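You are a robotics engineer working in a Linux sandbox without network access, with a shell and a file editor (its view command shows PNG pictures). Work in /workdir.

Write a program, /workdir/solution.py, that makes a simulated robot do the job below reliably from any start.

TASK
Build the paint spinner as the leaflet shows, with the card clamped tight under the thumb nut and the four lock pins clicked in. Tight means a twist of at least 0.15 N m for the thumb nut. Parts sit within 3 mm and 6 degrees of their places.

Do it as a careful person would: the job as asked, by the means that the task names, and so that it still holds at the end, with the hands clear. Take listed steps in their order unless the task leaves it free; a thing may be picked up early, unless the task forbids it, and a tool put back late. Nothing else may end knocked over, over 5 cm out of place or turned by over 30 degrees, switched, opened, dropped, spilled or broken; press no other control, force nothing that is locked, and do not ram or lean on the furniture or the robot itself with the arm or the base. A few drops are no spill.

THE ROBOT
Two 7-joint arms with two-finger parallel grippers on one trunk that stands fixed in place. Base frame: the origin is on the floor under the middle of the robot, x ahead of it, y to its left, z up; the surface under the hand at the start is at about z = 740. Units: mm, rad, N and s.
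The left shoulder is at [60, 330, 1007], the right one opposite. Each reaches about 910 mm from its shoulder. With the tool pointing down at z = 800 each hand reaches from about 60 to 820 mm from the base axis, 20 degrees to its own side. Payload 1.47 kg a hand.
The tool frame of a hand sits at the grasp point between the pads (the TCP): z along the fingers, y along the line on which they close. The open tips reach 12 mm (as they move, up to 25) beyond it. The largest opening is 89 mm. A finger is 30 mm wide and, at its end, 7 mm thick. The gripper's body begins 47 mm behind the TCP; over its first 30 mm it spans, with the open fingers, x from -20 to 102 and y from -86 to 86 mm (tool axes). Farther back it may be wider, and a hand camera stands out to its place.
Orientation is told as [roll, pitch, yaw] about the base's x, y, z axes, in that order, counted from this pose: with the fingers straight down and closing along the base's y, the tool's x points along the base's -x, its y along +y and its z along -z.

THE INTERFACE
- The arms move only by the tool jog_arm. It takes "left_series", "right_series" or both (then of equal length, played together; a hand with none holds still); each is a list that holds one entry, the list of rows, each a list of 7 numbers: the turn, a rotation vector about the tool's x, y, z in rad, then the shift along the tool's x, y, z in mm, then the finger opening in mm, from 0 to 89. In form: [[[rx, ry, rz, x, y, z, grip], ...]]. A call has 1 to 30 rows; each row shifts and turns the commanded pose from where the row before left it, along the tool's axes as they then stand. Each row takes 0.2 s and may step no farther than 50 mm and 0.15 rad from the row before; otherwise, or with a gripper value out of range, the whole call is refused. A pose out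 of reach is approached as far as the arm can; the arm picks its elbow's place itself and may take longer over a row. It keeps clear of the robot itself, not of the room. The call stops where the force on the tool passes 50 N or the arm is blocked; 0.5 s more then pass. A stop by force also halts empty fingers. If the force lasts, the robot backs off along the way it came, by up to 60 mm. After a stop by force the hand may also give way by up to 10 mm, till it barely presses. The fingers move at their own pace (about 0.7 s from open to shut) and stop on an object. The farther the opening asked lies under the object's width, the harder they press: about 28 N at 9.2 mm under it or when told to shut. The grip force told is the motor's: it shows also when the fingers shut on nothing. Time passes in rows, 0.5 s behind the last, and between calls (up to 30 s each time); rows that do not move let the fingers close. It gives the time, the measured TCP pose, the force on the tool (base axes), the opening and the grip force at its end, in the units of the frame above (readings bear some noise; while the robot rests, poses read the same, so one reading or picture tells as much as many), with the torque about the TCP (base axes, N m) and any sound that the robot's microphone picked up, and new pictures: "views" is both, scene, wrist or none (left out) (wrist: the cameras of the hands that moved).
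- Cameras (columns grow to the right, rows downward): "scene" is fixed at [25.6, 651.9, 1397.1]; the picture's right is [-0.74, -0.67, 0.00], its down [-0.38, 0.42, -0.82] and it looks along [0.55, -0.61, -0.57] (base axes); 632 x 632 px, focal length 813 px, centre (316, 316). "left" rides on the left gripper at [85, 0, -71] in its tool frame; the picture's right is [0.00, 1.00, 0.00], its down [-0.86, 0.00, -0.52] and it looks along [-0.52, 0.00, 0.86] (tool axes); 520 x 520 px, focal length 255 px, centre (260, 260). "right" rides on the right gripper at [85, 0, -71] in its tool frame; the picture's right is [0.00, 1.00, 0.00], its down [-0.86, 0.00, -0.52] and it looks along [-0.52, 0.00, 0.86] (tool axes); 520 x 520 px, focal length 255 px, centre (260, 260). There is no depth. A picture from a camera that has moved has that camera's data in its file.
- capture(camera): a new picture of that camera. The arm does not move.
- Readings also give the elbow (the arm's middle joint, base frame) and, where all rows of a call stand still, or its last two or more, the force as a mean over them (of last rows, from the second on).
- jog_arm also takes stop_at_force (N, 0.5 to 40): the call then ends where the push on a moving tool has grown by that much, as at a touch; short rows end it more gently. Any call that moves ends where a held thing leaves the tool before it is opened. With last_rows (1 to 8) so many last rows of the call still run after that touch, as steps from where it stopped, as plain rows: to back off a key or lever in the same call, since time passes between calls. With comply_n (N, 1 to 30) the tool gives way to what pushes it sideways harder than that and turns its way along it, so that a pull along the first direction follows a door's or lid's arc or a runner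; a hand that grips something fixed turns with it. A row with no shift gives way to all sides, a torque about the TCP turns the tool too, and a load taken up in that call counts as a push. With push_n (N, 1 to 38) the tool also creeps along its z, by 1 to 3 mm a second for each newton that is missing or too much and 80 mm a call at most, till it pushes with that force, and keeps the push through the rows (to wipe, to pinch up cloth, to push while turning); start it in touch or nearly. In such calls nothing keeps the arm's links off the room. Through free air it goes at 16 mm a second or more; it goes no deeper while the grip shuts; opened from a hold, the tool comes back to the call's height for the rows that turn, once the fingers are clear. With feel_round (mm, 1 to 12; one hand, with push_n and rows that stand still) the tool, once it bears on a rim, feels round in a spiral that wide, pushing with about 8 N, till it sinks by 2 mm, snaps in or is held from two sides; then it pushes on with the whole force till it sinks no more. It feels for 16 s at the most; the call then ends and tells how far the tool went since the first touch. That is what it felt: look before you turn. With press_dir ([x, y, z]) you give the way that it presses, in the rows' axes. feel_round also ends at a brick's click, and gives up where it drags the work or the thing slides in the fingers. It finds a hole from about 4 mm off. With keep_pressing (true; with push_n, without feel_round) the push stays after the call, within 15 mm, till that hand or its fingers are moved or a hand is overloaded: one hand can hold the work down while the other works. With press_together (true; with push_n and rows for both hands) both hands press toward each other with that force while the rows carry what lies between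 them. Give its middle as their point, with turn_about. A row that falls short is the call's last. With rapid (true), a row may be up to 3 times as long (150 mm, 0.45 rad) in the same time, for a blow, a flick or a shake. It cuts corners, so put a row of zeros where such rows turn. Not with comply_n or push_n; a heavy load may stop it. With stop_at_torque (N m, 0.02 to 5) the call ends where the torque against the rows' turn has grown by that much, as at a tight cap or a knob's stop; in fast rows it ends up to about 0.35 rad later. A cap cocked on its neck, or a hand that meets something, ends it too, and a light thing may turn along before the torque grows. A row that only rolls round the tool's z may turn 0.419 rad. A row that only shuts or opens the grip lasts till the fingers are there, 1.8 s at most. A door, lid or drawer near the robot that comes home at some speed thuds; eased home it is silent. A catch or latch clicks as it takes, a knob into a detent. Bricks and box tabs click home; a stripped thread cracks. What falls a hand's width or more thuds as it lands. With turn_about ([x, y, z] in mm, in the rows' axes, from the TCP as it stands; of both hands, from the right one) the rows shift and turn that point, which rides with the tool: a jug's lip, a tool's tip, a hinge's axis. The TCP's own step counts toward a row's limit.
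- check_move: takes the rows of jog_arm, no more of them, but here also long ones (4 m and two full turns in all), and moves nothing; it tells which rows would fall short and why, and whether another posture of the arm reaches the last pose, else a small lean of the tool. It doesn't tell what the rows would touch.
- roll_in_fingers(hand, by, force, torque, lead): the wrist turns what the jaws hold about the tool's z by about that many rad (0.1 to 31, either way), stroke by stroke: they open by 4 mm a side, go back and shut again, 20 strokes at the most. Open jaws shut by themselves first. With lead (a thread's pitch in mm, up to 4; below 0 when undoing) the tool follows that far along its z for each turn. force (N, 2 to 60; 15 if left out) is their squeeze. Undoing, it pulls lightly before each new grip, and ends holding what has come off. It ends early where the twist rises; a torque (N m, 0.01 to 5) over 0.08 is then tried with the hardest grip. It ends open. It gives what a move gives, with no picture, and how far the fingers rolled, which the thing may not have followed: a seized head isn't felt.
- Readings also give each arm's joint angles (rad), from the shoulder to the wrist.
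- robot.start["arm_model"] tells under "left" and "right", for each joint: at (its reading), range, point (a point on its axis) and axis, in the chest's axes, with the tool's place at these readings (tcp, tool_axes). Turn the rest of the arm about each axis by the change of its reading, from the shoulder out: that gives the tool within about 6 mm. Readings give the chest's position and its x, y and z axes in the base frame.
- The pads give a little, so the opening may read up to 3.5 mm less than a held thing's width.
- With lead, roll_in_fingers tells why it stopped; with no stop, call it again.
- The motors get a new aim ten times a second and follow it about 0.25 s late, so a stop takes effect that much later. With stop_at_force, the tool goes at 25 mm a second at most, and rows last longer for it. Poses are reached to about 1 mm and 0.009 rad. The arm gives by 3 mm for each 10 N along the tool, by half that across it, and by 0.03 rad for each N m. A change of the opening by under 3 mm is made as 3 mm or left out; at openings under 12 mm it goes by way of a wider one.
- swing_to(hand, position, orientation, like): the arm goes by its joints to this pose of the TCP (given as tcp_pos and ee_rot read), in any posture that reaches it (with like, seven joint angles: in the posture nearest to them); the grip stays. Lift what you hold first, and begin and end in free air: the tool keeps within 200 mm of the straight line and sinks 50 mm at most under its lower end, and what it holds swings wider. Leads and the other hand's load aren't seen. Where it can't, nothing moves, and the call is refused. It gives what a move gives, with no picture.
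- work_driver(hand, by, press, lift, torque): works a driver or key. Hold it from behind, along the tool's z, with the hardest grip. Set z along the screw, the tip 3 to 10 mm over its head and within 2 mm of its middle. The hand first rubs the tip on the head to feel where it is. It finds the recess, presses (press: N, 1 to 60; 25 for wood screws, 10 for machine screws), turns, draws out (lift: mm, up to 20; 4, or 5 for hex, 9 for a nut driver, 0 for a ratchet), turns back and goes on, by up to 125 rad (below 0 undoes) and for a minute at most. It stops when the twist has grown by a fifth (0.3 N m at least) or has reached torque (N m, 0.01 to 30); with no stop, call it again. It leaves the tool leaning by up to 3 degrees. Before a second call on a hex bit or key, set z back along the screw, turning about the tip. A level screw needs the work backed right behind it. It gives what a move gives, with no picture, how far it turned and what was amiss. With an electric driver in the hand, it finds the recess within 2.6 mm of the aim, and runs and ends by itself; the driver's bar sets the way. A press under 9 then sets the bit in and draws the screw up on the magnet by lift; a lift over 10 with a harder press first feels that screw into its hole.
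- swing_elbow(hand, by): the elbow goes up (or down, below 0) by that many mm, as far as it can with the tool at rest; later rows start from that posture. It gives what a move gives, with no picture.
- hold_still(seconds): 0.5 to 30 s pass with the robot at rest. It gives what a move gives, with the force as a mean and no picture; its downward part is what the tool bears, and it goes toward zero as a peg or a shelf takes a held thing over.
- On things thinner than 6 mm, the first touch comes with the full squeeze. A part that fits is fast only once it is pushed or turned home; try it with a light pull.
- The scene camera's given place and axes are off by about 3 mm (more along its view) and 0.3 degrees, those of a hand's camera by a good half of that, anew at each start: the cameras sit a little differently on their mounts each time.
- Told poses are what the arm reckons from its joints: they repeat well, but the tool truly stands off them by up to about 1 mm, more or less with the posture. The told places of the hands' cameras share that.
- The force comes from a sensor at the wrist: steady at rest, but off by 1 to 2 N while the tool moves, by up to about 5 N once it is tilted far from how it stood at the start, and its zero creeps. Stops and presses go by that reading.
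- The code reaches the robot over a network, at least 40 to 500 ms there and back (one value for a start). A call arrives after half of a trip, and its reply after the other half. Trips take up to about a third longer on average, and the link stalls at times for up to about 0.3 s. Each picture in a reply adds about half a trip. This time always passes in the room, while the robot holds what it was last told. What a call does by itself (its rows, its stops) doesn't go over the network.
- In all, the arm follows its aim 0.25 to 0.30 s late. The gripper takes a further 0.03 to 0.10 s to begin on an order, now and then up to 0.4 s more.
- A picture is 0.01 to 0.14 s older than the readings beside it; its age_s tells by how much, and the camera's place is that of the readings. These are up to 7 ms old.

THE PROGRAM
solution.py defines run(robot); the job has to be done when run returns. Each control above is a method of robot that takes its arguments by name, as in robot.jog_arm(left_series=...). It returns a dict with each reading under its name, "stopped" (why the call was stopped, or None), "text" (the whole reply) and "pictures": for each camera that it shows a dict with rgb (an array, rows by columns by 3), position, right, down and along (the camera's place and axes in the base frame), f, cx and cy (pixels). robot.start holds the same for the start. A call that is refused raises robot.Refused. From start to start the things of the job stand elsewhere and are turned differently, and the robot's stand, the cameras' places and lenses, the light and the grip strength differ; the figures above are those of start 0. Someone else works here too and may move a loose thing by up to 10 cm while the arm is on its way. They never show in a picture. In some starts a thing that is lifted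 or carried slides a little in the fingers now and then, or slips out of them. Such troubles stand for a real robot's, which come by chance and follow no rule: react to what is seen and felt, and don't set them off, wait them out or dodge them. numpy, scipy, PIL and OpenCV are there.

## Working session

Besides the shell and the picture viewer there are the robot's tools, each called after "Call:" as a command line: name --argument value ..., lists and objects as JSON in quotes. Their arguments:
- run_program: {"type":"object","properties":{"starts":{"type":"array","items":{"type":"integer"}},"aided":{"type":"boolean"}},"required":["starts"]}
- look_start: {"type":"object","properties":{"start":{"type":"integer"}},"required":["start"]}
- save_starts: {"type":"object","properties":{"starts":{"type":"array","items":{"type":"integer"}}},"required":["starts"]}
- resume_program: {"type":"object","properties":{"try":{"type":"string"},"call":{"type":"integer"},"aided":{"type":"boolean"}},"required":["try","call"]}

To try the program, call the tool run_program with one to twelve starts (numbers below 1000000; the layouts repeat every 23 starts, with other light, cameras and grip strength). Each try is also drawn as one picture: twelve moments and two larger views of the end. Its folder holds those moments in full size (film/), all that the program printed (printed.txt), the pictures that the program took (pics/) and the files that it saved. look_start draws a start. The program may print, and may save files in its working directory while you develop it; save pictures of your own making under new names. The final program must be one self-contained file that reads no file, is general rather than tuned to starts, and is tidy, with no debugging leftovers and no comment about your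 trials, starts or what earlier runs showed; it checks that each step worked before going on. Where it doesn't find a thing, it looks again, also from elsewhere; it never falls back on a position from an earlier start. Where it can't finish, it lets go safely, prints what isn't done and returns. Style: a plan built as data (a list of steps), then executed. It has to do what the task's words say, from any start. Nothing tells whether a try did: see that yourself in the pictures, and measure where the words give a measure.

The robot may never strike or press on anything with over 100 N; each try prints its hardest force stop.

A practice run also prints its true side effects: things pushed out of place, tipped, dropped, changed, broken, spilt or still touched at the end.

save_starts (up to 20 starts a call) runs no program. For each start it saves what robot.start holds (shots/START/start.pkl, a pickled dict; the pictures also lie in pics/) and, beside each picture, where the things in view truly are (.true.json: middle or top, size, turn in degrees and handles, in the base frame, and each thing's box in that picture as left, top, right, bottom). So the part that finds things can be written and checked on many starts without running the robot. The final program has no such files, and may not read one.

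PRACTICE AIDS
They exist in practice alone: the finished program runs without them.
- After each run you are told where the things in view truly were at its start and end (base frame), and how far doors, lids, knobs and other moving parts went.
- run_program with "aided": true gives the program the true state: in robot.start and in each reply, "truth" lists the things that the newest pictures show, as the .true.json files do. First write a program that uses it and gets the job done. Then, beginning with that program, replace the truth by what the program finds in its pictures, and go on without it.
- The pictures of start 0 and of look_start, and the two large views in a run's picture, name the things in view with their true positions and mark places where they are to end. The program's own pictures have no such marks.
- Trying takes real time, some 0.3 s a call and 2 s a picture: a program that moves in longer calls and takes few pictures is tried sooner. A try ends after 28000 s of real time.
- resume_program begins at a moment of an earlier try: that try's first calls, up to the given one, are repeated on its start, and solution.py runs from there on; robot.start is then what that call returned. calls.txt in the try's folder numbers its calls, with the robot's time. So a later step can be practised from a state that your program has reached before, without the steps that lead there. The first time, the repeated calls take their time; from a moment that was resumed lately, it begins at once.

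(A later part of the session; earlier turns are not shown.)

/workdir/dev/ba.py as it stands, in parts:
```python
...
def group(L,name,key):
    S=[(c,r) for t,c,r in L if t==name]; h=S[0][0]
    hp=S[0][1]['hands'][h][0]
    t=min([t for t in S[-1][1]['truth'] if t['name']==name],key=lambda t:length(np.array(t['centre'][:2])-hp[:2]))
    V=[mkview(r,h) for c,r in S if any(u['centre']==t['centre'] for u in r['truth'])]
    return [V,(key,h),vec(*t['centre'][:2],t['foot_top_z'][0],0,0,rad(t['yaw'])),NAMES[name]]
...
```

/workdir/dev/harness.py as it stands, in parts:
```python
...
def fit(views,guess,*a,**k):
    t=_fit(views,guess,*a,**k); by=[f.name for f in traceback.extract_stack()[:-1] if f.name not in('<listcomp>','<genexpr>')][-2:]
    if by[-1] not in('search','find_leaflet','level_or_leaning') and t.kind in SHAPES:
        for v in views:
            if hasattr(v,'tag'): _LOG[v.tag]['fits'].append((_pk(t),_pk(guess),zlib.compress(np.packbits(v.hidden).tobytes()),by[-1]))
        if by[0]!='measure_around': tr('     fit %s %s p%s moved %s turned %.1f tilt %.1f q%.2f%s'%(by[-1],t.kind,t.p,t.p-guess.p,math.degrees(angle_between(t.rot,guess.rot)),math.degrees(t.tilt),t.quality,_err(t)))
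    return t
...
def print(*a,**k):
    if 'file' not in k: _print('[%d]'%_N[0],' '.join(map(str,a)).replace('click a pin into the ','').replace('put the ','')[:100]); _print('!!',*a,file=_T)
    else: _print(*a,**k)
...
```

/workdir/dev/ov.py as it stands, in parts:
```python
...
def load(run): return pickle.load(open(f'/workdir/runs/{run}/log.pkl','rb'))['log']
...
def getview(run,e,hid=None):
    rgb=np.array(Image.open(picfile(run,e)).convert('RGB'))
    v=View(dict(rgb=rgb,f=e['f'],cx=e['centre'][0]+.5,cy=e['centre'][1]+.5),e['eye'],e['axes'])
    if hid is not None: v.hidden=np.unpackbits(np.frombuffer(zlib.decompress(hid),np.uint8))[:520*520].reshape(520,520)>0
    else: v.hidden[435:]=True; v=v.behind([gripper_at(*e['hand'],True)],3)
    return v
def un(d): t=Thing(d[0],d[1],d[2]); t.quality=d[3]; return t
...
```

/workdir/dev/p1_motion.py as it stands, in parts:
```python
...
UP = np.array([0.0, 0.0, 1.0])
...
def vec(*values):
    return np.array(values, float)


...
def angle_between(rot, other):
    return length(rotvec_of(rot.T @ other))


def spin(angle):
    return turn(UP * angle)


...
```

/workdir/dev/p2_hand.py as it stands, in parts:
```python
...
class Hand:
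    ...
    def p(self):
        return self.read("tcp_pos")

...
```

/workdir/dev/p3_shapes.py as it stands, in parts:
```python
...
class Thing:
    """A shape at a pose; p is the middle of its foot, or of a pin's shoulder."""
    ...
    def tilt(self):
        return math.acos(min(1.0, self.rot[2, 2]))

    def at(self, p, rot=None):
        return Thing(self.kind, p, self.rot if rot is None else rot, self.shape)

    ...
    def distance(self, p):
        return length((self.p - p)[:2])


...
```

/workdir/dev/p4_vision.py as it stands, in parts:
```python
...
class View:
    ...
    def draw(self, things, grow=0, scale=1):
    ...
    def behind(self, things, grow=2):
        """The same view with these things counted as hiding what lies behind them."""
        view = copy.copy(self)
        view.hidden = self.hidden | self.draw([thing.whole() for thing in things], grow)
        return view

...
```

View /workdir/tmp/a.png

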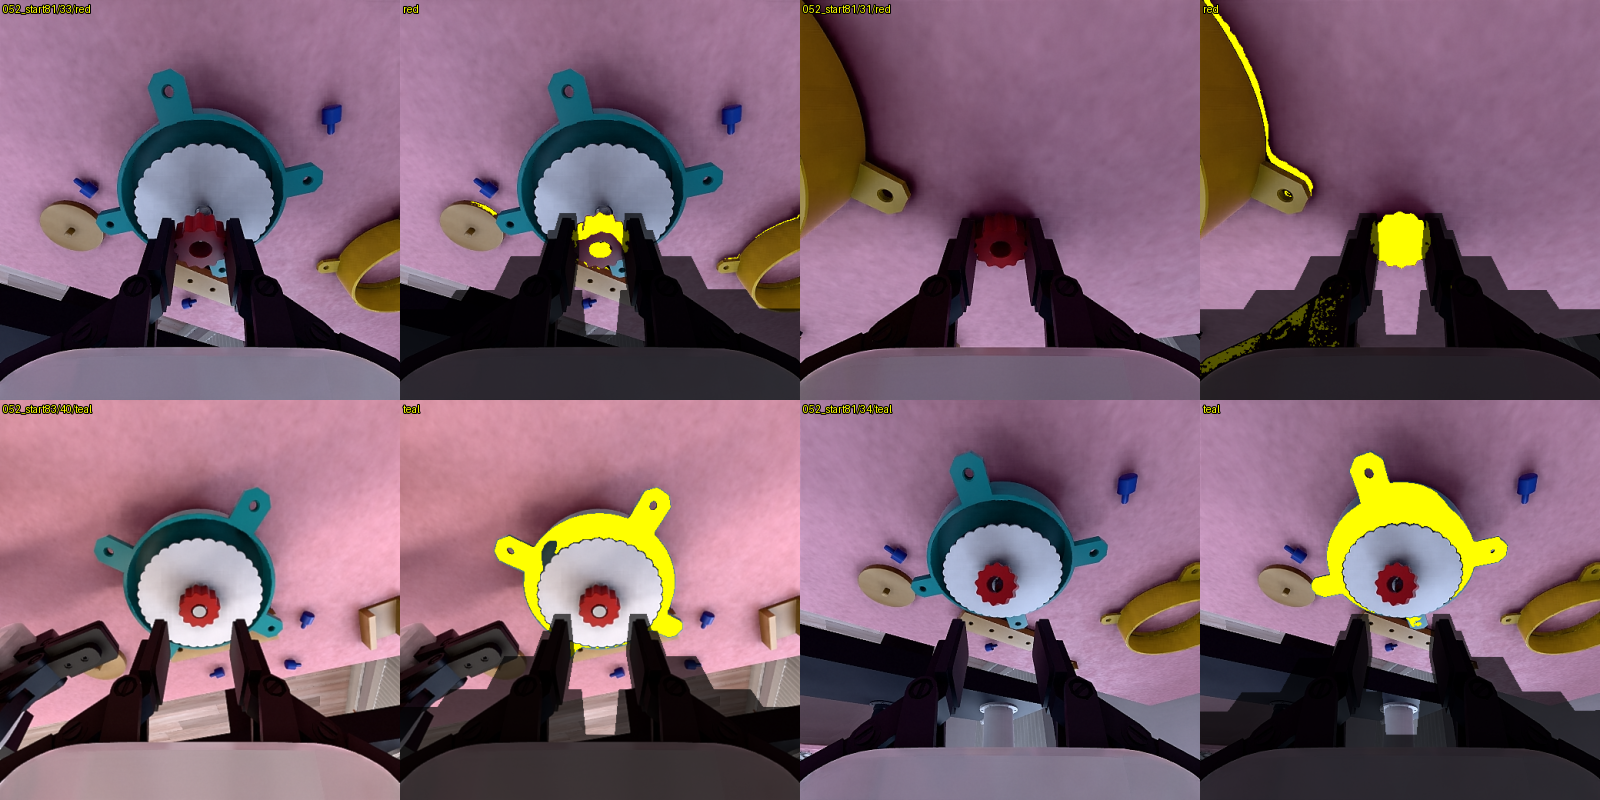

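```bash
cd /workdir; cat > dev/t_audit.py <<'E'
import glob,re,sys,numpy as np,collections
D=collections.defaultdict(list)
for f in sorted(glob.glob('runs/04[379]*/trace.txt')+glob.glob('runs/05[2-9]*/trace.txt')+glob.glob('runs/06*/trace.txt')):
    run=f.split('/')[1]; look=None; step=None; best={}
    for l in open(f):
        if l.startswith('== STEP'): step=int(l.split()[2])
        m=re.match(r'  look #(\d+)',l)
        if m: look=m.group(1)
        m=re.match(r'     fit (\S+) ([a-z ]+) p\[.*? q([\d.]+) err \[([^\]]*)\]',l)
        if m:
            by,kind,q,err=m.group(1),m.group(2),float(m.group(3)),np.array(m.group(4).split(),float)
            if by in('lies_otherwise','<genexpr>','check_load'): continue
            k=(by,kind,look)
            if k not in best or q>best[k][0]: best[k]=(q,np.linalg.norm(err),step)
    for (by,kind,look),(q,e,step) in best.items():
        if e<4: D[by,kind].append((q,run[1:3]+'_'+run.split('start')[1]+'#'+look+'s%d'%step))
for k in sorted(D):
    v=sorted(D[k]); print(k,len(v),'med %.2f'%v[len(v)//2][0],' '.join('%.2f:%s'%x for x in v[:4]))
E
python3 dev/t_audit.py; grep -n "quality [<>]" dev/p[567]*.py | cut -c1-150
```

```text
('confirm', 'bearing') 45 med 0.60 0.42:43_34#18s4 0.51:49_73#27s4 0.53:43_29#21s4 0.53:49_71#17s4
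('confirm', 'card') 42 med 0.74 0.57:52_74#31s6 0.65:47_44#33s6 0.68:43_25#30s6 0.68:43_34#29s6
('confirm', 'collar') 38 med 0.73 0.66:43_35#41s9 0.68:43_25#42s9 0.68:52_79#45s9 0.68:52_85#48s9
('confirm', 'nut') 40 med 0.92 0.62:47_43#43s7 0.68:43_33#39s7 0.69:49_65#42s7 0.77:43_32#34s7
('confirm', 'platter') 45 med 0.95 0.86:49_64#29s5 0.89:47_51#22s5 0.90:43_33#28s5 0.90:49_65#31s5
('confirm', 'tub') 48 med 0.57 0.50:52_80#14s3 0.51:43_32#13s3 0.52:43_30#12s3 0.52:49_66#13s3
('follow_spinner', 'base') 47 med 0.85 0.61:43_29#13s3 0.61:49_71#10s3 0.62:47_48#10s3 0.63:52_77#16s3
('follow_spinner', 'collar') 611 med 0.74 0.50:52_74#80s13 0.52:49_70#82s12 0.53:49_62#74s12 0.53:52_79#65s11
('follow_spinner', 'tub') 431 med 0.67 0.26:52_83#47s8 0.27:52_83#44s8 0.28:52_83#42s8 0.29:52_83#45s8
('measure', 'base') 129 med 0.77 0.48:43_34#8s2 0.48:49_72#4s2 0.48:49_72#8s2 0.48:52_85#9s2
('measure', 'bearing') 54 med 1.00 0.93:47_51#13s4 0.93:52_74#16s4 0.93:52_76#14s4 0.94:43_28#13s4
('measure', 'card') 52 med 0.78 0.57:52_83#27s6 0.58:49_66#24s6 0.62:52_77#31s6 0.63:49_68#40s6
('measure', 'collar') 43 med 0.85 0.54:49_66#37s9 0.57:52_83#5s2 0.68:52_77#44s9 0.73:52_80#38s9
('measure', 'nut') 46 med 0.81 0.59:49_62#36s7 0.59:52_74#32s7 0.60:49_66#30s7 0.62:43_33#35s7
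('measure', 'pin') 206 med 1.00 0.00:52_76#65s12 0.83:52_75#5s2 0.85:47_55#45s10 0.85:49_70#48s10
('measure', 'platter') 105 med 0.99 0.71:52_78#3s0 0.75:49_71#3s0 0.80:43_25#3s0 0.83:43_32#3s0
('measure', 'tub') 56 med 0.76 0.51:49_67#48s3 0.56:49_67#21s3 0.59:49_62#12s3 0.59:49_67#13s3
('mismatch', 'tub') 152 med 0.50 0.33:49_65#68s11 0.34:43_25#62s11 0.35:47_30#62s11 0.37:49_64#56s10
('note_load', 'base') 51 med 0.81 0.49:52_77#9s2 0.63:52_81#6s2 0.65:47_51#5s2 0.65:52_80#7s2
('note_load', 'bearing') 54 med 0.91 0.27:49_65#20s4 0.33:52_85#22s4 0.77:52_76#15s4 0.81:52_80#16s4
('note_load', 'collar') 43 med 0.89 0.79:47_39#43s9 0.82:47_60#40s9 0.83:43_29#41s9 0.83:47_60#5s2
('note_load', 'nut') 45 med 0.46 0.29:43_29#34s7 0.29:43_33#36s7 0.33:52_82#34s7 0.35:52_83#34s7
('note_load', 'pin') 351 med 0.93 0.00:43_25#45s10 0.00:43_29#66s12 0.00:43_33#68s12 0.00:43_36#53s11
('note_load', 'platter') 52 med 0.83 0.62:52_77#25s5 0.64:52_80#21s5 0.65:49_73#21s4 0.66:43_30#19s5
('note_load', 'tub') 55 med 0.69 0.52:49_67#26s3 0.53:49_67#44s3 0.54:49_67#14s3 0.55:49_67#53s3
('pass_pin', 'pin') 150 med 0.74 0.51:49_71#80s13 0.54:47_60#78s13 0.55:49_64#82s13 0.57:47_55#59s11
('place_card', 'card') 86 med 0.81 0.71:43_28#26s6 0.71:47_44#32s6 0.73:43_28#27s6 0.73:47_44#31s6
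('place_card', 'platter') 43 med 0.93 0.63:52_76#26s6 0.66:43_33#31s6 0.66:49_65#34s6 0.67:52_77#33s6
('take_card', 'card') 43 med 0.88 0.74:43_36#25s6 0.75:43_29#28s6 0.75:52_82#26s6 0.79:52_78#26s6
('touch_lug', 'pin') 225 med 0.90 0.62:47_61#56s10 0.69:47_61#86s13 0.71:52_75#55s10 0.74:43_26#91s13
('watch_nut', 'nut') 77 med 0.91 0.80:52_83#39s8 0.81:49_66#35s8 0.82:52_77#43s8 0.83:47_39#41s8
dev/p5_bench.py:132:                 if thing.quality > quality]
dev/p5_bench.py:155:        if best.quality < 0.4 or shown(view, best) < 0.2:
dev/p5_bench.py:174:        if other.quality < max(0.55, thing.quality + 0.1):
dev/p5_bench.py:191:        if seen.quality < 0.4:
dev/p5_bench.py:211:        if boss.quality > 0.5:
dev/p5_bench.py:219:        return level_part(tub.p + tub.rot @ collar.rot.T @ (hole - collar.p) - hole) * (tub.quality > 0.25)
dev/p6_handling.py:372:            seen = askew if askew.quality > seen.quality + 0.15 else seen
dev/p6_handling.py:373:        hand.hold(seen if seen.quality > (0.3 if thing.kind in RINGS else 0.6) else thing)
dev/p6_handling.py:386:        if seen.quality < 0.6 * clear:
dev/p6_handling.py:390:            seen = askew if askew.quality > seen.quality + 0.05 else seen
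dev/p6_handling.py:392:        if seen.quality > max(0.3, 0.6 * clear) and (moved[2] < -1.5 or length(moved[:2]) > 1.0):
dev/p7_build.py:67:        if seen.quality < 0.35:
dev/p7_build.py:201:        if seen.quality < 0.3 or seen.distance(card.p) > 10:
dev/p7_build.py:248:            if seen.quality < 0.4:
dev/p7_build.py:265:        if seen.quality < 0.35:
dev/p7_build.py:409:        if pin.quality < 0.35:
dev/p7_build.py:434:            if seen.quality < 0.3:
```

```bash
cd /workdir; cat > dev/t_audit2.py <<'E'
import glob,re,sys,numpy as np,collections
for f in sorted(glob.glob('runs/03[3-9]*/trace.txt')+glob.glob('runs/04[379]*/trace.txt')+glob.glob('runs/05[0-9]*/trace.txt')+glob.glob('runs/06*/trace.txt')):
    run=f.split('/')[1]; look=None; G=collections.OrderedDict(); clear=None
    for l in open(f):
        m=re.match(r'  look #(\d+)',l)
        if m: look=m.group(1)
        m=re.match(r'     fit (\S+) ([a-z ]+) p\[.*?moved \[([^\]]*)\] turned ([\d.]+) tilt ([\d.]+) q([\d.]+) err \[([^\]]*)\] tilt(\d+)',l)
        if m and m.group(1)=='note_load': clear=float(m.group(6))
        if m and m.group(1) in('check_load','<genexpr>') and m.group(2) not in('tub','collar'):
            G.setdefault(look,[]).append((m.group(2),np.array(m.group(3).split(),float),float(m.group(4)),float(m.group(5)),float(m.group(6)),np.array(m.group(7).split(),float),int(m.group(8)),clear))
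    for look,g in G.items():
        b=max(g[:4],key=lambda x:x[4])
        slid=np.linalg.norm(g[0][5]-g[0][1])
        if len(g)>4 or slid>2.8: print(run,look,g[0][0],'clear',g[0][7],'prior err',(g[0][5]-g[0][1]).round(1),'tilt %.0f/%d'%(g[0][3],g[0][6]),'best q',b[4],'err',b[5],'| free',[(x[4],x[2],x[5].tolist()) for x in g[4:]])
E
python3 dev/t_audit2.py | cut -c1-200
```

```text
033_start1 40 nut clear 0.34 prior err [0.3 1.7 2.5] tilt 0/0 best q 0.5 err [0.3 1.6 2.3] | free []
033_start1 42 nut clear 0.34 prior err [0.4 2.  3. ] tilt 0/0 best q 0.5 err [0.4 2.  2.5] | free []
033_start1 43 nut clear 0.34 prior err [1.  1.5 2.6] tilt 0/1 best q 0.51 err [1.  1.5 2. ] | free []
033_start1 44 nut clear 0.34 prior err [0.4 1.5 2.6] tilt 0/0 best q 0.52 err [0.4 1.5 1.9] | free []
033_start1 45 nut clear 0.34 prior err [0.6 1.7 2.8] tilt 0/1 best q 0.51 err [0.6 1.7 2.2] | free []
033_start1 47 nut clear 0.34 prior err [0.5 1.  2.6] tilt 0/3 best q 0.53 err [0.5 1.  1.9] | free []
033_start1 68 pin clear 0.96 prior err [1.1 0.2 2.7] tilt 90/0 best q 1.0 err [1.1 0.2 2.6] | free []
033_start1 69 pin clear 0.96 prior err [1.5 0.8 2.4] tilt 90/0 best q 0.92 err [1.5 0.8 2.5] | free []
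033_start1 81 pin clear 0.91 prior err [ 1.3 -1.3  2.6] tilt 90/1 best q 1.0 err [ 1.3 -1.3  1.9] | free []
033_start1 82 pin clear 0.91 prior err [ 0.7 -1.7  2.5] tilt 90/1 best q 1.0 err [ 0.7 -1.7  2.1] | free []
033_start10 19 bearing clear 0.92 prior err [-0.6  0.7  3.2] tilt 0/1 best q 0.88 err [-0.6  0.7 -0.3] | free []
033_start15 91 pin clear 0.64 prior err [-5.2 -0.6 -4.4] tilt 0/180 best q 0.55 err [-5.2 -0.6 -3.6] | free []
033_start7 49 pin clear 0.71 prior err [1.3 1.5 2.7] tilt 90/1 best q 0.92 err [1.3 1.5 2.5] | free []
033_start7 50 pin clear 0.71 prior err [2.2 1.2 2.4] tilt 90/1 best q 0.92 err [2.2 1.2 2.2] | free []
033_start7 72 pin clear 0.75 prior err [0.6 0.9 2.9] tilt 90/0 best q 0.96 err [0.6 0.9 2.1] | free []
033_start7 73 pin clear 0.75 prior err [0.1 1.4 2.9] tilt 90/0 best q 0.96 err [0.1 1.4 2.3] | free []
033_start9 52 pin clear 0.92 prior err [1.3 1.  2.9] tilt 90/1 best q 1.0 err [1.3 1.  2.8] | free []
035_start18 66 pin clear 0.91 prior err [ 1.6 -1.9  2.5] tilt 90/1 best q 1.0 err [ 1.6 -1.9  2.1] | free []
035_start18 67 pin clear 0.91 prior err [ 2.  -2.2  2.2] tilt 90/1 best q 1.0 err [ 2.  -2.2  2. ] | free []
035_start20 55 pin clear 0.83 prior err [1.2 0.8 2.4] tilt 90/0 best q 1.0 err [1.2 0.8 2.4] | free []
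035_start20 76 pin clear 0.96 prior err [-0.5  1.3  2.6] tilt 90/0 best q 0.96 err [-0.5  1.3  2.5] | free []
035_start20 88 pin clear 0.83 prior err [-1.  -2.1  1.6] tilt 90/1 best q 1.0 err [-1.  -2.1  1.2] | free []
035_start7 49 pin clear 0.79 prior err [1.1 0.9 2.8] tilt 90/0 best q 1.0 err [1.1 0.9 2.5] | free []
036_start19 27 bearing clear 0.24 prior err [ 0.1 -0.1  1.6] tilt 0/14 best q 0.05 err [ 0.1 -0.1 -1.5] | free [(0.29, 0.2, [-0.4, 1.0, 1.6])]
036_start19 28 bearing clear 0.24 prior err [0.5 0.6 1.3] tilt 0/13 best q 0.11 err [ 0.5  0.6 -7.7] | free [(0.33, 1.4, [0.1, 1.8, 3.6])]
036_start19 29 bearing clear 0.24 prior err [-0.8  1.1  3.6] tilt 0/14 best q 0.3 err [-0.8  1.1  0.7] | free []
036_start3 32 nut clear 0.82 prior err [-0.  -0.3 -0. ] tilt 0/0 best q 0.49 err [-0.  -0.4  0.1] | free [(0.57, 17.0, [-4.3, -3.3, -9.7])]
036_start3 33 nut clear 0.82 prior err [-6.5 -4.5 -8.6] tilt 2/15 best q 0.39 err [-6.5 -4.5 -9.3] | free [(0.86, 15.2, [0.4, -0.3, -0.4])]
038_start37 64 pin clear 0.96 prior err [ 1.4 -1.6  2.3] tilt 90/0 best q 0.96 err [ 1.4 -1.6  2.5] | free []
038_start38 70 pin clear 0.8 prior err [0.3 2.2 2. ] tilt 90/1 best q 0.75 err [0.3 2.2 1.5] | free []
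038_start38 71 pin clear 0.8 prior err [-0.2  2.1  2.5] tilt 90/1 best q 0.79 err [-0.2  2.1  2.1] | free []
038_start40 10 base clear 0.88 prior err [ 0.1 -0.1  4.7] tilt 0/4 best q 0.18 err [ 0.  -0.1  0.3] | free [(0.94, 4.1, [-0.2, 0.4, 0.5])]
038_start42 41 nut clear 0.38 prior err [0.3 0.3 3.1] tilt 0/0 best q 0.5 err [0.3 0.3 3. ] | free []
038_start42 42 nut clear 0.38 prior err [0.7 1.1 2.6] tilt 0/4 best q 0.52 err [0.7 1.1 2.2] | free []
038_start45 51 pin clear 0.84 prior err [1.3 1.4 2.6] tilt 90/1 best q 0.96 err [1.3 1.4 2.5] | free []
043_start25 61 pin clear 0.96 prior err [ 0.8 -1.1  2.5] tilt 90/1 best q 1.0 err [ 0.8 -1.1  2.6] | free []
043_start25 62 pin clear 0.96 prior err [ 1.1 -0.4  2.8] tilt 90/1 best q 0.96 err [ 1.1 -0.4  3. ] | free []
043_start32 22 platter clear 0.99 prior err [-1.1 -0.3  0.8] tilt 0/1 best q 0.56 err [-1.1 -0.2 -0.2] | free [(0.82, 0.4, [-0.2, -0.8, 0.5])]
043_start33 37 nut clear 0.29 prior err [0.3 0.1 3.1] tilt 0/0 best q 0.54 err [0.3 0.1 0.7] | free []
043_start34 41 nut clear 0.41 prior err [1.3 0.7 2.6] tilt 0/6 best q 0.47 err [1.3 0.7 3.2] | free []
043_start34 44 nut clear 0.41 prior err [1.  0.6 2.7] tilt 1/9 best q 0.65 err [0.9 0.6 3.2] | free []
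043_start34 45 nut clear 0.41 prior err [0.9 0.5 2.8] tilt 0/9 best q 0.62 err [0.9 0.5 2.9] | free []
043_start34 53 nut clear 0.41 prior err [  4.    0.7 -13.2] tilt 0/1 best q 0.18 err [  4.    0.7 -19.7] | free [(0.64, 4.9, [-10.4, -3.1, -12.2])]
043_start35 72 pin clear 0.96 prior err [-1.5  2.5  2.1] tilt 90/1 best q 1.0 err [-1.5  2.5  1.6] | free []
043_start35 73 pin clear 0.96 prior err [-1.3  2.9  2.1] tilt 90/1 best q 0.96 err [-1.3  2.9  1.8] | free []
047_start55 57 pin clear 0.9 prior err [ 0.2 -1.6 -2.4] tilt 45/48 best q 0.93 err [ 0.2 -1.6 -3.6] | free []
047_start55 63 pin clear 0.96 prior err [-1.7  1.9 -2.2] tilt 90/2 best q 0.96 err [-1.7  1.9 -1.8] | free []
047_start60 34 nut clear 0.65 prior err [0.8 0.4 3.2] tilt 0/0 best q 0.49 err [0.9 0.2 1.1] | free []
049_start66 61 pin clear 0.88 prior err [ 0.7 -1.4  2.6] tilt 90/1 best q 1.0 err [ 0.7 -1.4  2.5] | free []
049_start66 62 pin clear 0.88 prior err [ 1.4 -1.3  2.3] tilt 90/1 best q 0.96 err [ 1.4 -1.3  2.4] | free []
049_start70 39 nut clear 0.44 prior err [1.2 1.  3.2] tilt 0/0 best q 0.52 err [1.2 1.  2. ] | free []
049_start72 33 nut clear 0.4 prior err [2.  0.6 2.4] tilt 0/0 best q 0.43 err [2.  0.6 2.5] | free []
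049_start72 34 nut clear 0.4 prior err [1.3 0.4 2.9] tilt 0/0 best q 0.45 err [1.3 0.4 2.4] | free []
049_start72 35 nut clear 0.4 prior err [1.8 0.2 2.8] tilt 0/0 best q 0.45 err [1.8 0.2 2.3] | free []
049_start72 36 nut clear 0.4 prior err [2.  0.4 2.3] tilt 0/0 best q 0.46 err [2.  0.3 2. ] | free []
049_start72 37 nut clear 0.4 prior err [2.  0.4 2.6] tilt 0/1 best q 0.47 err [2.  0.4 2.3] | free []
049_start72 40 nut clear 0.4 prior err [ 1.3 -0.1  2.8] tilt 0/6 best q 0.45 err [ 1.3 -0.1  2.9] | free []
049_start72 41 nut clear 0.4 prior err [2.1 0.1 2.9] tilt 0/0 best q 0.41 err [2.1 0.1 2.8] | free []
049_start72 42 nut clear 0.4 prior err [ 1.3 -0.1  2.6] tilt 0/4 best q 0.43 err [ 1.3 -0.1  2.7] | free []
049_start72 44 nut clear 0.4 prior err [1.9 0.4 2.3] tilt 0/5 best q 0.43 err [1.9 0.4 2.7] | free []
049_start72 45 nut clear 0.4 prior err [2.1 0.2 2.3] tilt 0/7 best q 0.61 err [2.1 0.2 1.9] | free []
049_start72 47 nut clear 0.4 prior err [1.9 0.2 2.2] tilt 1/2 best q 0.49 err [1.9 0.2 2.7] | free []
049_start72 48 nut clear 0.4 prior err [  2.2   0.7 -10.6] tilt 0/1 best q 0.09 err [  2.2   0.7 -18.9] | free [(0.61, 11.0, [-5.9, -3.7, -9.5])]
050_start20 59 nut clear 0.54 prior err [ 0.  -0.6  4.3] tilt 0/0 best q 0.75 err [ 0.  -0.6  0.8] | free []
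051_start4 122 pin clear 0.62 prior err [-0.   1.8 -2.3] tilt 45/45 best q 1.0 err [0.  1.8 1.4] | free []
052_start76 62 pin clear 0.87 prior err [ 0.6 -1.6  3. ] tilt 90/0 best q 1.0 err [ 0.6 -1.6  2.4] | free []
052_start76 63 pin clear 0.87 prior err [ 0.5 -1.2  3.1] tilt 90/0 best q 0.96 err [ 0.5 -1.2  2.6] | free []
052_start80 22 platter clear 0.64 prior err [ 0.2 -0.1  5.8] tilt 0/0 best q 0.66 err [0.3 0.1 0.6] | free []
052_start80 50 pin clear 0.83 prior err [1.5 1.1 2.3] tilt 90/1 best q 0.96 err [1.5 1.1 2.2] | free []
052_start81 33 nut clear 0.76 prior err [-0.4 -0.2  0.2] tilt 0/0 best q 0.43 err [-0.4 -0.2  1. ] | free [(0.5, 15.2, [-5.3, -3.4, -9.8])]
052_start81 41 nut clear 0.45 prior err [-6.2  2.2 -9.5] tilt 1/46 best q 0.52 err [-6.2  2.3 -6.9] | free []
052_start81 42 nut clear 0.45 prior err [-5.4  2.6 -9.4] tilt 1/46 best q 0.48 err [-5.4  2.7 -6.8] | free []
052_start82 65 pin clear 0.83 prior err [ 1.2 -1.2  2.2] tilt 90/0 best q 0.96 err [ 1.2 -1.2  2.3] | free []
```

```bash
cd /workdir; cat > dev/t_red.py <<'E'
import sys,glob; sys.path.insert(0,'/workdir/dev')
from ov import *
np.set_printoptions(precision=2,suppress=True,linewidth=200)
def chans(rgb):
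    smooth = cv2.GaussianBlur(rgb, (0, 0), 0.7) + 8
    r, g, b = smooth[:430:2, ::2].reshape(-1, 3).T
    pink = (r > 1.24 * g) & (r < 1.9 * g) & (b > 1.02 * g) & (b < r) & (r > 80)
    table = (np.median(np.c_[r, g, b][pink], axis=0) if pink.sum() > 300 else vec(187, 133, 156))
    red, light, blue = np.moveaxis(np.log(smooth / table), 2, 0)
    return red-light,blue-light,light
rows=[]
for d in sorted(glob.glob('/workdir/runs/052_*')+glob.glob('/workdir/runs/049_*')):
    run=d.split('/')[-1]
    for k,e in enumerate(load(run)):
        if not any(f[0][0]=='nut' and f[3] in('note_load','check_load','<genexpr>') for f in e['fits']): continue
        T=[t for t in e['truth'] or [] if t['name']=='thumb nut']
        if not T or T[0]['tilt']>3: continue
        v=getview(run,e); t=Thing('nut',vec(*T[0]['centre'])-7.5*UP)
        m=cv2.erode(v.draw([t]).astype(np.uint8),np.ones((7,7),np.uint8))>0; m&=~v.hidden
        o=v.draw([t],grow=14)&~v.draw([t],grow=5)&~v.hidden
        R,B,L=chans(v.rgb)
        rows.append((v.masks['red'][m].mean(),run,k,np.percentile(R[m],[10,30]),np.percentile((R-B)[m],[10,30]),np.percentile(L[m],[10,90]),v.masks['red'][o].mean(),np.percentile(R[o],90),np.percentile((R-B)[o],90)))
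rows.sort(key=lambda r:r[0])
for r in rows[:12]: print('in %.2f'%r[0],*r[1:6],'out %.2f R %.2f RB %.2f'%r[6:])
rows.sort(key=lambda r:-r[6]); print()
for r in rows[:8]: print('in %.2f'%r[0],*r[1:6],'out %.2f R %.2f RB %.2f'%r[6:])
print(len(rows),np.median([r[0] for r in rows]))
E
python3 dev/t_red.py
```

```text
in 0.45 049_start72 47 [-0.18 -0.14] [-0.16 -0.12] [-2.53  0.09] out 0.00 R -0.05 RB -0.05
in 0.45 049_start72 36 [-0.05  0.19] [-0.07  0.12] [-2.56 -0.3 ] out 0.00 R -0.19 RB 0.13
in 0.45 049_start72 38 [-0.05  0.18] [-0.08  0.11] [-2.61 -0.28] out 0.00 R -0.18 RB 0.13
in 0.46 049_start72 37 [-0.05  0.18] [-0.08  0.1 ] [-2.56 -0.3 ] out 0.00 R -0.19 RB 0.13
in 0.46 049_start72 46 [-0.09  0.06] [-0.1   0.02] [-2.54 -0.2 ] out 0.00 R -0.19 RB 0.12
in 0.46 049_start72 39 [-0.01  0.24] [-0.04  0.16] [-2.63 -0.37] out 0.00 R -0.19 RB 0.12
in 0.46 052_start76 33 [-0.05  0.06] [-0.    0.09] [-2.62 -0.16] out 0.00 R -0.03 RB 0.18
in 0.46 049_start65 41 [-0.01  0.17] [0.03 0.17] [-2.73 -0.28] out 0.00 R -0.16 RB -0.03
in 0.46 049_start72 33 [-0.    0.24] [-0.04  0.16] [-2.59 -0.36] out 0.00 R -0.20 RB 0.10
in 0.47 052_start78 34 [-0.05  0.1 ] [-0.04  0.09] [-2.67 -0.29] out 0.00 R -0.20 RB 0.06
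in 0.47 049_start72 35 [-0.02  0.23] [-0.06  0.15] [-2.59 -0.36] out 0.00 R -0.19 RB 0.12
in 0.47 049_start72 48 [-0.25 -0.21] [-0.23 -0.2 ] [-2.52  0.11] out 0.00 R -0.05 RB -0.05

in 1.00 049_start73 41 [0.79 0.93] [0.69 0.82] [-2.66 -1.11] out 0.16 R 0.80 RB 0.47
in 1.00 052_start78 32 [0.85 1.08] [0.8 1. ] [-2.61 -1.28] out 0.13 R 0.74 RB 0.44
in 1.00 052_start77 38 [0.68 0.83] [0.63 0.76] [-2.7  -1.07] out 0.10 R 0.69 RB 0.42
in 1.00 052_start75 34 [0.95 1.19] [0.87 1.06] [-2.55 -1.38] out 0.03 R 0.75 RB 0.37
in 0.89 049_start72 31 [0.48 0.83] [0.39 0.69] [-2.59 -0.92] out 0.02 R 0.53 RB 0.37
in 0.83 049_start70 36 [0.32 0.7 ] [0.28 0.66] [-2.63 -0.83] out 0.02 R 0.55 RB 0.28
in 0.94 049_start69 31 [0.66 0.84] [0.49 0.67] [-2.85 -1.04] out 0.02 R 0.53 RB 0.30
in 0.92 049_start66 31 [0.55 0.74] [0.45 0.64] [-2.49 -0.97] out 0.01 R 0.52 RB 0.30
80 0.5810201351326627
```

```bash
cd /workdir; cat > dev/t_fs.py <<'E'
import sys,glob; sys.path.insert(0,'/workdir/dev')
from ov import *
np.set_printoptions(precision=2,suppress=True,linewidth=200)
R=[]
for d in sorted(glob.glob('/workdir/runs/052_*')):
    run=d.split('/')[-1]
    for k,e in enumerate(load(run)):
        for t,g,hid,by in e['fits']:
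            if by!='follow_spinner' or t[0]!='tub': continue
            T={x['name']:x for x in e['truth']}
            if 'spinner platter' not in T or T['spinner platter']['centre'][2]<795 or np.hypot(*(np.array(T['spinner platter']['centre'][:2])-t[1][:2]))>3 or T['spinner platter']['centre'][2]>803: continue
            v=getview(run,e,hid); g=un(g)
            v2=v.behind([Thing('platter',vec(*g.p[:2],784))],grow=4)
            a=fit([v],g,reaches=(8,5,3,2,2)); b=fit([v2],g,reaches=(8,5,3,2,2))
            w=[fit([v2],g.at(g.p+o,spin(r)@g.rot),reaches=(8,5,3,2,2)) for o,r in ((vec(25,0,0),0),(vec(0,0,0),.5),(vec(0,15,0),.2))]
            c=np.array(T['drip tub']['centre'][:2])
            R.append((a.quality,b.quality,np.linalg.norm(a.p[:2]-c),np.linalg.norm(b.p[:2]-c),max([x.quality for x in w if x.distance(b.p)>3 or angle_between(x.rot,b.rot)>.05]+[0])))
R=np.array(R); print(len(R)); print(np.percentile(R,[0,5,50,95,100],axis=0))
E
python3 dev/t_fs.py
```

```text
88
[[0.26 0.33 0.17 0.17 0.12]
 [0.32 0.4  0.21 0.21 0.15]
 [0.62 0.76 0.65 0.64 0.24]
 [0.79 0.96 1.33 1.33 0.36]
 [0.82 0.99 1.66 1.66 0.39]]
```

```bash
cd /workdir; wc -l dev/p*.py; cat dev/p5_bench.py
```

```text
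   187 dev/p1_motion.py
   272 dev/p2_hand.py
   179 dev/p3_shapes.py
   311 dev/p4_vision.py
   229 dev/p5_bench.py
   482 dev/p6_handling.py
   605 dev/p7_build.py
  2265 total


# ---------------------------------------------------------------- the table and what is on it

COUNTS = {"tub": 1, "collar": 1, "base": 1, "card": 1, "platter": 1, "pin holder": 1,
          "platter rest": 1, "nut": 1, "pin": 4, "bearing": 1}
MOVABLE = ("base", "tub", "bearing", "platter", "nut", "collar", "pin")
RINGS = ("tub", "collar")
UPSET = {"pin": "standing pin", "bearing": "bearing on edge", "nut": "nut on edge"}
OTHERWISE = {**UPSET, **{upset: flat for flat, upset in UPSET.items()}}
LEVELS = {"card": 18.0, "pin": 6.6}
# half the length and width, and the height, of the flat tops on which a small part may land
PERCHES = {"pin holder": (72, 20, 16.0), "platter rest": (35, 35, 8.2), "card": (52, 52, 1.2),
           "platter": (50, 50, 16.6), "tub": (50, 50, 4.5)}
MAY_LEAN = (12, 12, 6, 0.06, 0.06, 0.5)


def level_of(kind):
    return TABLE + LEVELS.get(kind, 0.0)


class Relief:
    """The heights of things on a grid over the table, widened by several margins."""

    CELL, CORNER, SIZE = 2.0, vec(100, -1000), (1000, 550)
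    MARGINS = (16, 10, 6, 3)

    def __init__(self, things, limits):
        self.heights = np.full(self.SIZE, np.inf, np.float32)
        (x0, y0), (x1, y1) = self.cells(np.array(limits))
        self.heights[y0:y1, x0:x1] = TABLE + 0.4
        solids = []
        for thing in things:
            corners = thing.whole().corners()
            solids += [corners[solid] for solid in thing.shape.whole.solids]
        for solid in sorted(solids, key=lambda solid: solid[:, 2].max()):
            cv2.fillConvexPoly(self.heights, cv2.convexHull(self.cells(solid)), solid[:, 2].max() + 1.5)
        self.widened = {margin: cv2.dilate(self.heights, cv2.getStructuringElement(
            cv2.MORPH_ELLIPSE, (2 * (margin // 2) + 1,) * 2)) for margin in self.MARGINS}

    def cells(self, points):
        cells = np.round((points[..., :2] - self.CORNER) / self.CELL).astype(np.int32)
        return np.clip(cells, 0, (self.SIZE[1] - 1, self.SIZE[0] - 1)).astype(np.int32)

    def room(self, points):
        """The widest margin that the points keep from everything; 0 if they keep none."""
        x, y = self.cells(points).T
        return next((margin for margin in self.MARGINS
                     if (points[:, 2] > self.widened[margin][y, x]).all()), 0)


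class Bench:
    """What is known of the table: things lie about on it, built is the spinner so far.

    handled are the kinds of things that have been picked up, and so may have fallen.
    """

    def __init__(self, hands):
        self.hands = hands
        self.things, self.built, self.handled = [], [], set()
        self.low, self.high = vec(300, -600), vec(1000, 600)

    def on_table(self, points):
        return ((points[..., :2] > self.low) & (points[..., :2] < self.high)).all(axis=-1)

    def of(self, kind):
        return [thing for thing in self.things if thing.kind == kind]

    def part(self, kind):
        return next((thing for thing in self.built if thing.kind == kind), None)

    def all(self, but=()):
        return [thing for thing in self.things + self.built if thing not in but]

    def fixed(self):
        """The things that are not to be moved out of a hand's way."""
        return [thing for thing in self.things if thing.kind not in (*MOVABLE, *OTHERWISE)] + self.built

    def spared_by(self, load):
        """What a load is not to pass over: a large one the loose card, a pin the open spinner."""
        if load.shape.radius > 20:
            return self.of("card")
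        return [thing for thing in self.built if thing.kind == "collar"]

    def loads(self):
        return [hand.held() for hand in self.hands if hand.load]

    def lacking(self, kind):
        """How many things of a kind are not known to lie flat, be held or be built in."""
        return COUNTS[kind] - [thing.kind for thing in self.all() + self.loads()].count(kind)

    def may_lean(self, kind):
        return kind in self.handled and kind in RINGS

    def relief(self, things=None, including=None):
        """The relief over the table and a little beyond it, far enough to include some points."""
        low, high = vec(Relief.CORNER[0], self.low[1] - 25), self.high + (0, 25)
        if including is not None:
            low[1] = min(low[1], including[:, 1].min() - 13)
            high[1] = max(high[1], including[:, 1].max() + 13)
        return Relief(self.all() if things is None else things, (low, high))

    def review(self, views):
        """Forgets the things in whose place the table shows, and searches for those it lacks."""
        views = [view.behind(self.loads()) for view in views]
        self.things = [thing for thing in self.things if thing.kind not in COUNTS
                       or not any(is_gone(view, thing) for view in views)]
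        for kind in COUNTS:
            self.search_for(views, kind, self.lacking(kind))
        perches = sorted((thing for thing in self.all() if thing.kind in PERCHES),
                         key=lambda thing: -thing.p[2] - PERCHES[thing.kind][2])
        for kind in self.handled & {*UPSET}:
            for perch in perches:
                self.search_for(views, kind, self.lacking(kind), 0.5, perch)
            for thing in self.of(UPSET[kind])[self.lacking(kind):]:
                self.things.remove(thing)
            for perch in (None, *perches):
                count = self.lacking(kind) - len(self.of(UPSET[kind]))
                self.search_for(views, UPSET[kind], count, 0.5, perch)

    def search_for(self, views, kind, count, quality=0.0, perch=None):
        """Notes up to that many more things of a kind that the views show on the table, or on a perch."""
        def on_perch(points):
            return (np.abs((points - perch.p) @ perch.rot)[..., :2] < PERCHES[perch.kind][:2]).all(axis=-1)

        level, where, others = level_of(kind), self.on_table, self.all()
        if perch:
            level += perch.p[2] + PERCHES[perch.kind][2] - TABLE
            where, others = on_perch, [thing for thing in others if thing.shape.radius < 20]
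        found = [(thing, view) for view in views if count > 0
                 for thing in search(view, kind, level, where, others, self.may_lean(kind))
                 if thing.quality > quality]
        for thing, view in sorted(found, key=lambda pair: -pair[0].quality):
            if count > 0 and all(thing.distance(other.p) > 12 for other in self.of(kind)):
                self.things.append(thing)
                count -= 1
                if kind == "platter":
                    self.measure(view, thing)
                if kind == "card" and not self.of("card rest"):
                    self.things.append(Thing("card rest", vec(*thing.p[:2], TABLE)))

    def measure(self, view, thing):
        """Corrects a thing's pose from a view; tells whether the view shows it there."""
        neighbours = [other for other in self.all(but=[thing])
                      if other.whole().corners()[:, 2].max() > thing.corners()[:, 2].max() + 2]
        view = view.behind(neighbours + self.loads())
        freedom = MAY_LEAN if thing.kind == "platter" or thing.tilt > 0.01 else ON_LEVEL
        model = Thing(thing.kind, thing.p, thing.rot, SHAPES.get(f"{thing.kind} from close by"))
        fits = [fit([view], guess, freedom, (8, 5, 3, 2, 2))
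                for guess in (model, slide_onto(view, model, 20))]
        best = max(fits, key=lambda found: found.quality * shown(view, found))
        if self.may_lean(thing.kind):
            best = level_or_leaning(view, model, best)
        thing.quality = best.quality
        if best.quality < 0.4 or shown(view, best) < 0.2:
            return False
        thing.p, thing.rot = best.p, best.rot
        if thing.kind == "platter" and thing.tilt < rad(2.5):
            foot = min((TABLE, TABLE + 8), key=lambda z: abs(z - thing.p[2]))
            if abs(foot - thing.p[2]) < 4:
                best = fit([view], Thing("platter", vec(*thing.p[:2], foot)), reaches=(6, 3, 2))
                thing.p, thing.rot = best.p, best.rot
        if thing.kind == "base":
            thing.rot = spin(boss_yaw(view, thing))
        return True

    def lies_otherwise(self, view, thing):
        """Whether a view shows a thing upset instead of flat, or the reverse; it is noted so, if it does."""
        kind = OTHERWISE.get(thing.kind)
        if not self.handled & {kind, thing.kind} or not kind:
            return False
        guess = slide_onto(view, Thing(kind, thing.p + (level_of(kind) - level_of(thing.kind)) * UP), 30)
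        other = fit([view], guess, reaches=(8, 5, 3, 2, 2))
        if other.quality < max(0.55, thing.quality + 0.1):
            return False
        self.things[self.things.index(thing)] = other
        return True

    def measure_around(self, view, middle):
        for thing in self.all(but=[middle, *self.built]):
            if thing.kind in COUNTS and thing.distance(middle.p) < 80 + thing.shape.radius:
                pixels = view.pixels(thing.corners())
                if (view.sample(view.hidden, pixels[None], 1.0) < 0.5).mean() > 0.7:
                    self.measure(view, thing)

    def follow_spinner(self, view):
        """Corrects the spinner's place from a view; tells whether the view shows it there."""
        known = self.part("collar") or self.part("tub") or self.part("base")
        view = view.behind(self.loads())
        seen = fit([view], known, reaches=(8, 5, 3, 2, 2))
        if seen.quality < 0.4:
            seen = next(iter(search(view, known.kind, known.p[2], self.on_table, self.things)), None)
            if seen is None:
                return False
        if known.kind == "base" and seen.distance(known.p) > 3:
            seen.rot = spin(boss_yaw(view, seen))
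        twist, old = spin(wrap(seen.yaw - known.yaw, QUARTER)), known.p
        for thing in self.built:
            thing.p, thing.rot = seen.p + twist @ (thing.p - old), twist @ thing.rot
        if known.kind == "tub" and not self.part("platter"):
            self.follow_boss(view)
        return True

    def follow_boss(self, view):
        """Corrects the spindle's place from the boss where it shows in the tub."""
        base, tub = self.part("base"), self.part("tub")
        boss = Thing("boss", vec(*tub.p[:2], TABLE), tub.rot)
        covers = [Thing("spindle", boss.p, shape=Shape("grey", [SPINDLE])),
                  *filter(None, [self.part("bearing")])]
        boss = fit([view.behind(covers, grow=3)], boss, (3, 3, 0, 0, 0, 0.03), (5, 3, 2, 2))
        if boss.quality > 0.5:
            base.p = boss.p

    def mismatch(self, view, hole):
        """How far the tub's hole lies aside of this hole of the collar."""
        collar = self.part("collar")
        tub = Thing("tub", vec(*collar.p[:2], self.part("tub").p[2]), collar.rot)
        tub = fit([view.behind([collar, *self.loads()], grow=1)], tub, (2, 2, 0, 0, 0, 0.03), (4, 3, 2, 2))
        return level_part(tub.p + tub.rot @ collar.rot.T @ (hole - collar.p) - hole) * (tub.quality > 0.25)

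    def free_spots(self, radius, keep_free):
        """Places with room for a thing, each with how far it is from all else."""
        relief = self.relief(self.all() + keep_free)
        x, y = np.meshgrid(*(np.arange(size) * relief.CELL for size in relief.SIZE[::-1]))
        places = np.dstack([x, y]) + relief.CORNER
        free = (relief.heights < TABLE + 1) & self.on_table(places - 15) & self.on_table(places + 15)
        room = cv2.distanceTransform(free.astype(np.uint8), cv2.DIST_L2, 5) * relief.CELL - radius
        places, room = places[::8, ::8], room[::8, ::8]
        return zip(places[room > 12], room[room > 12])
```

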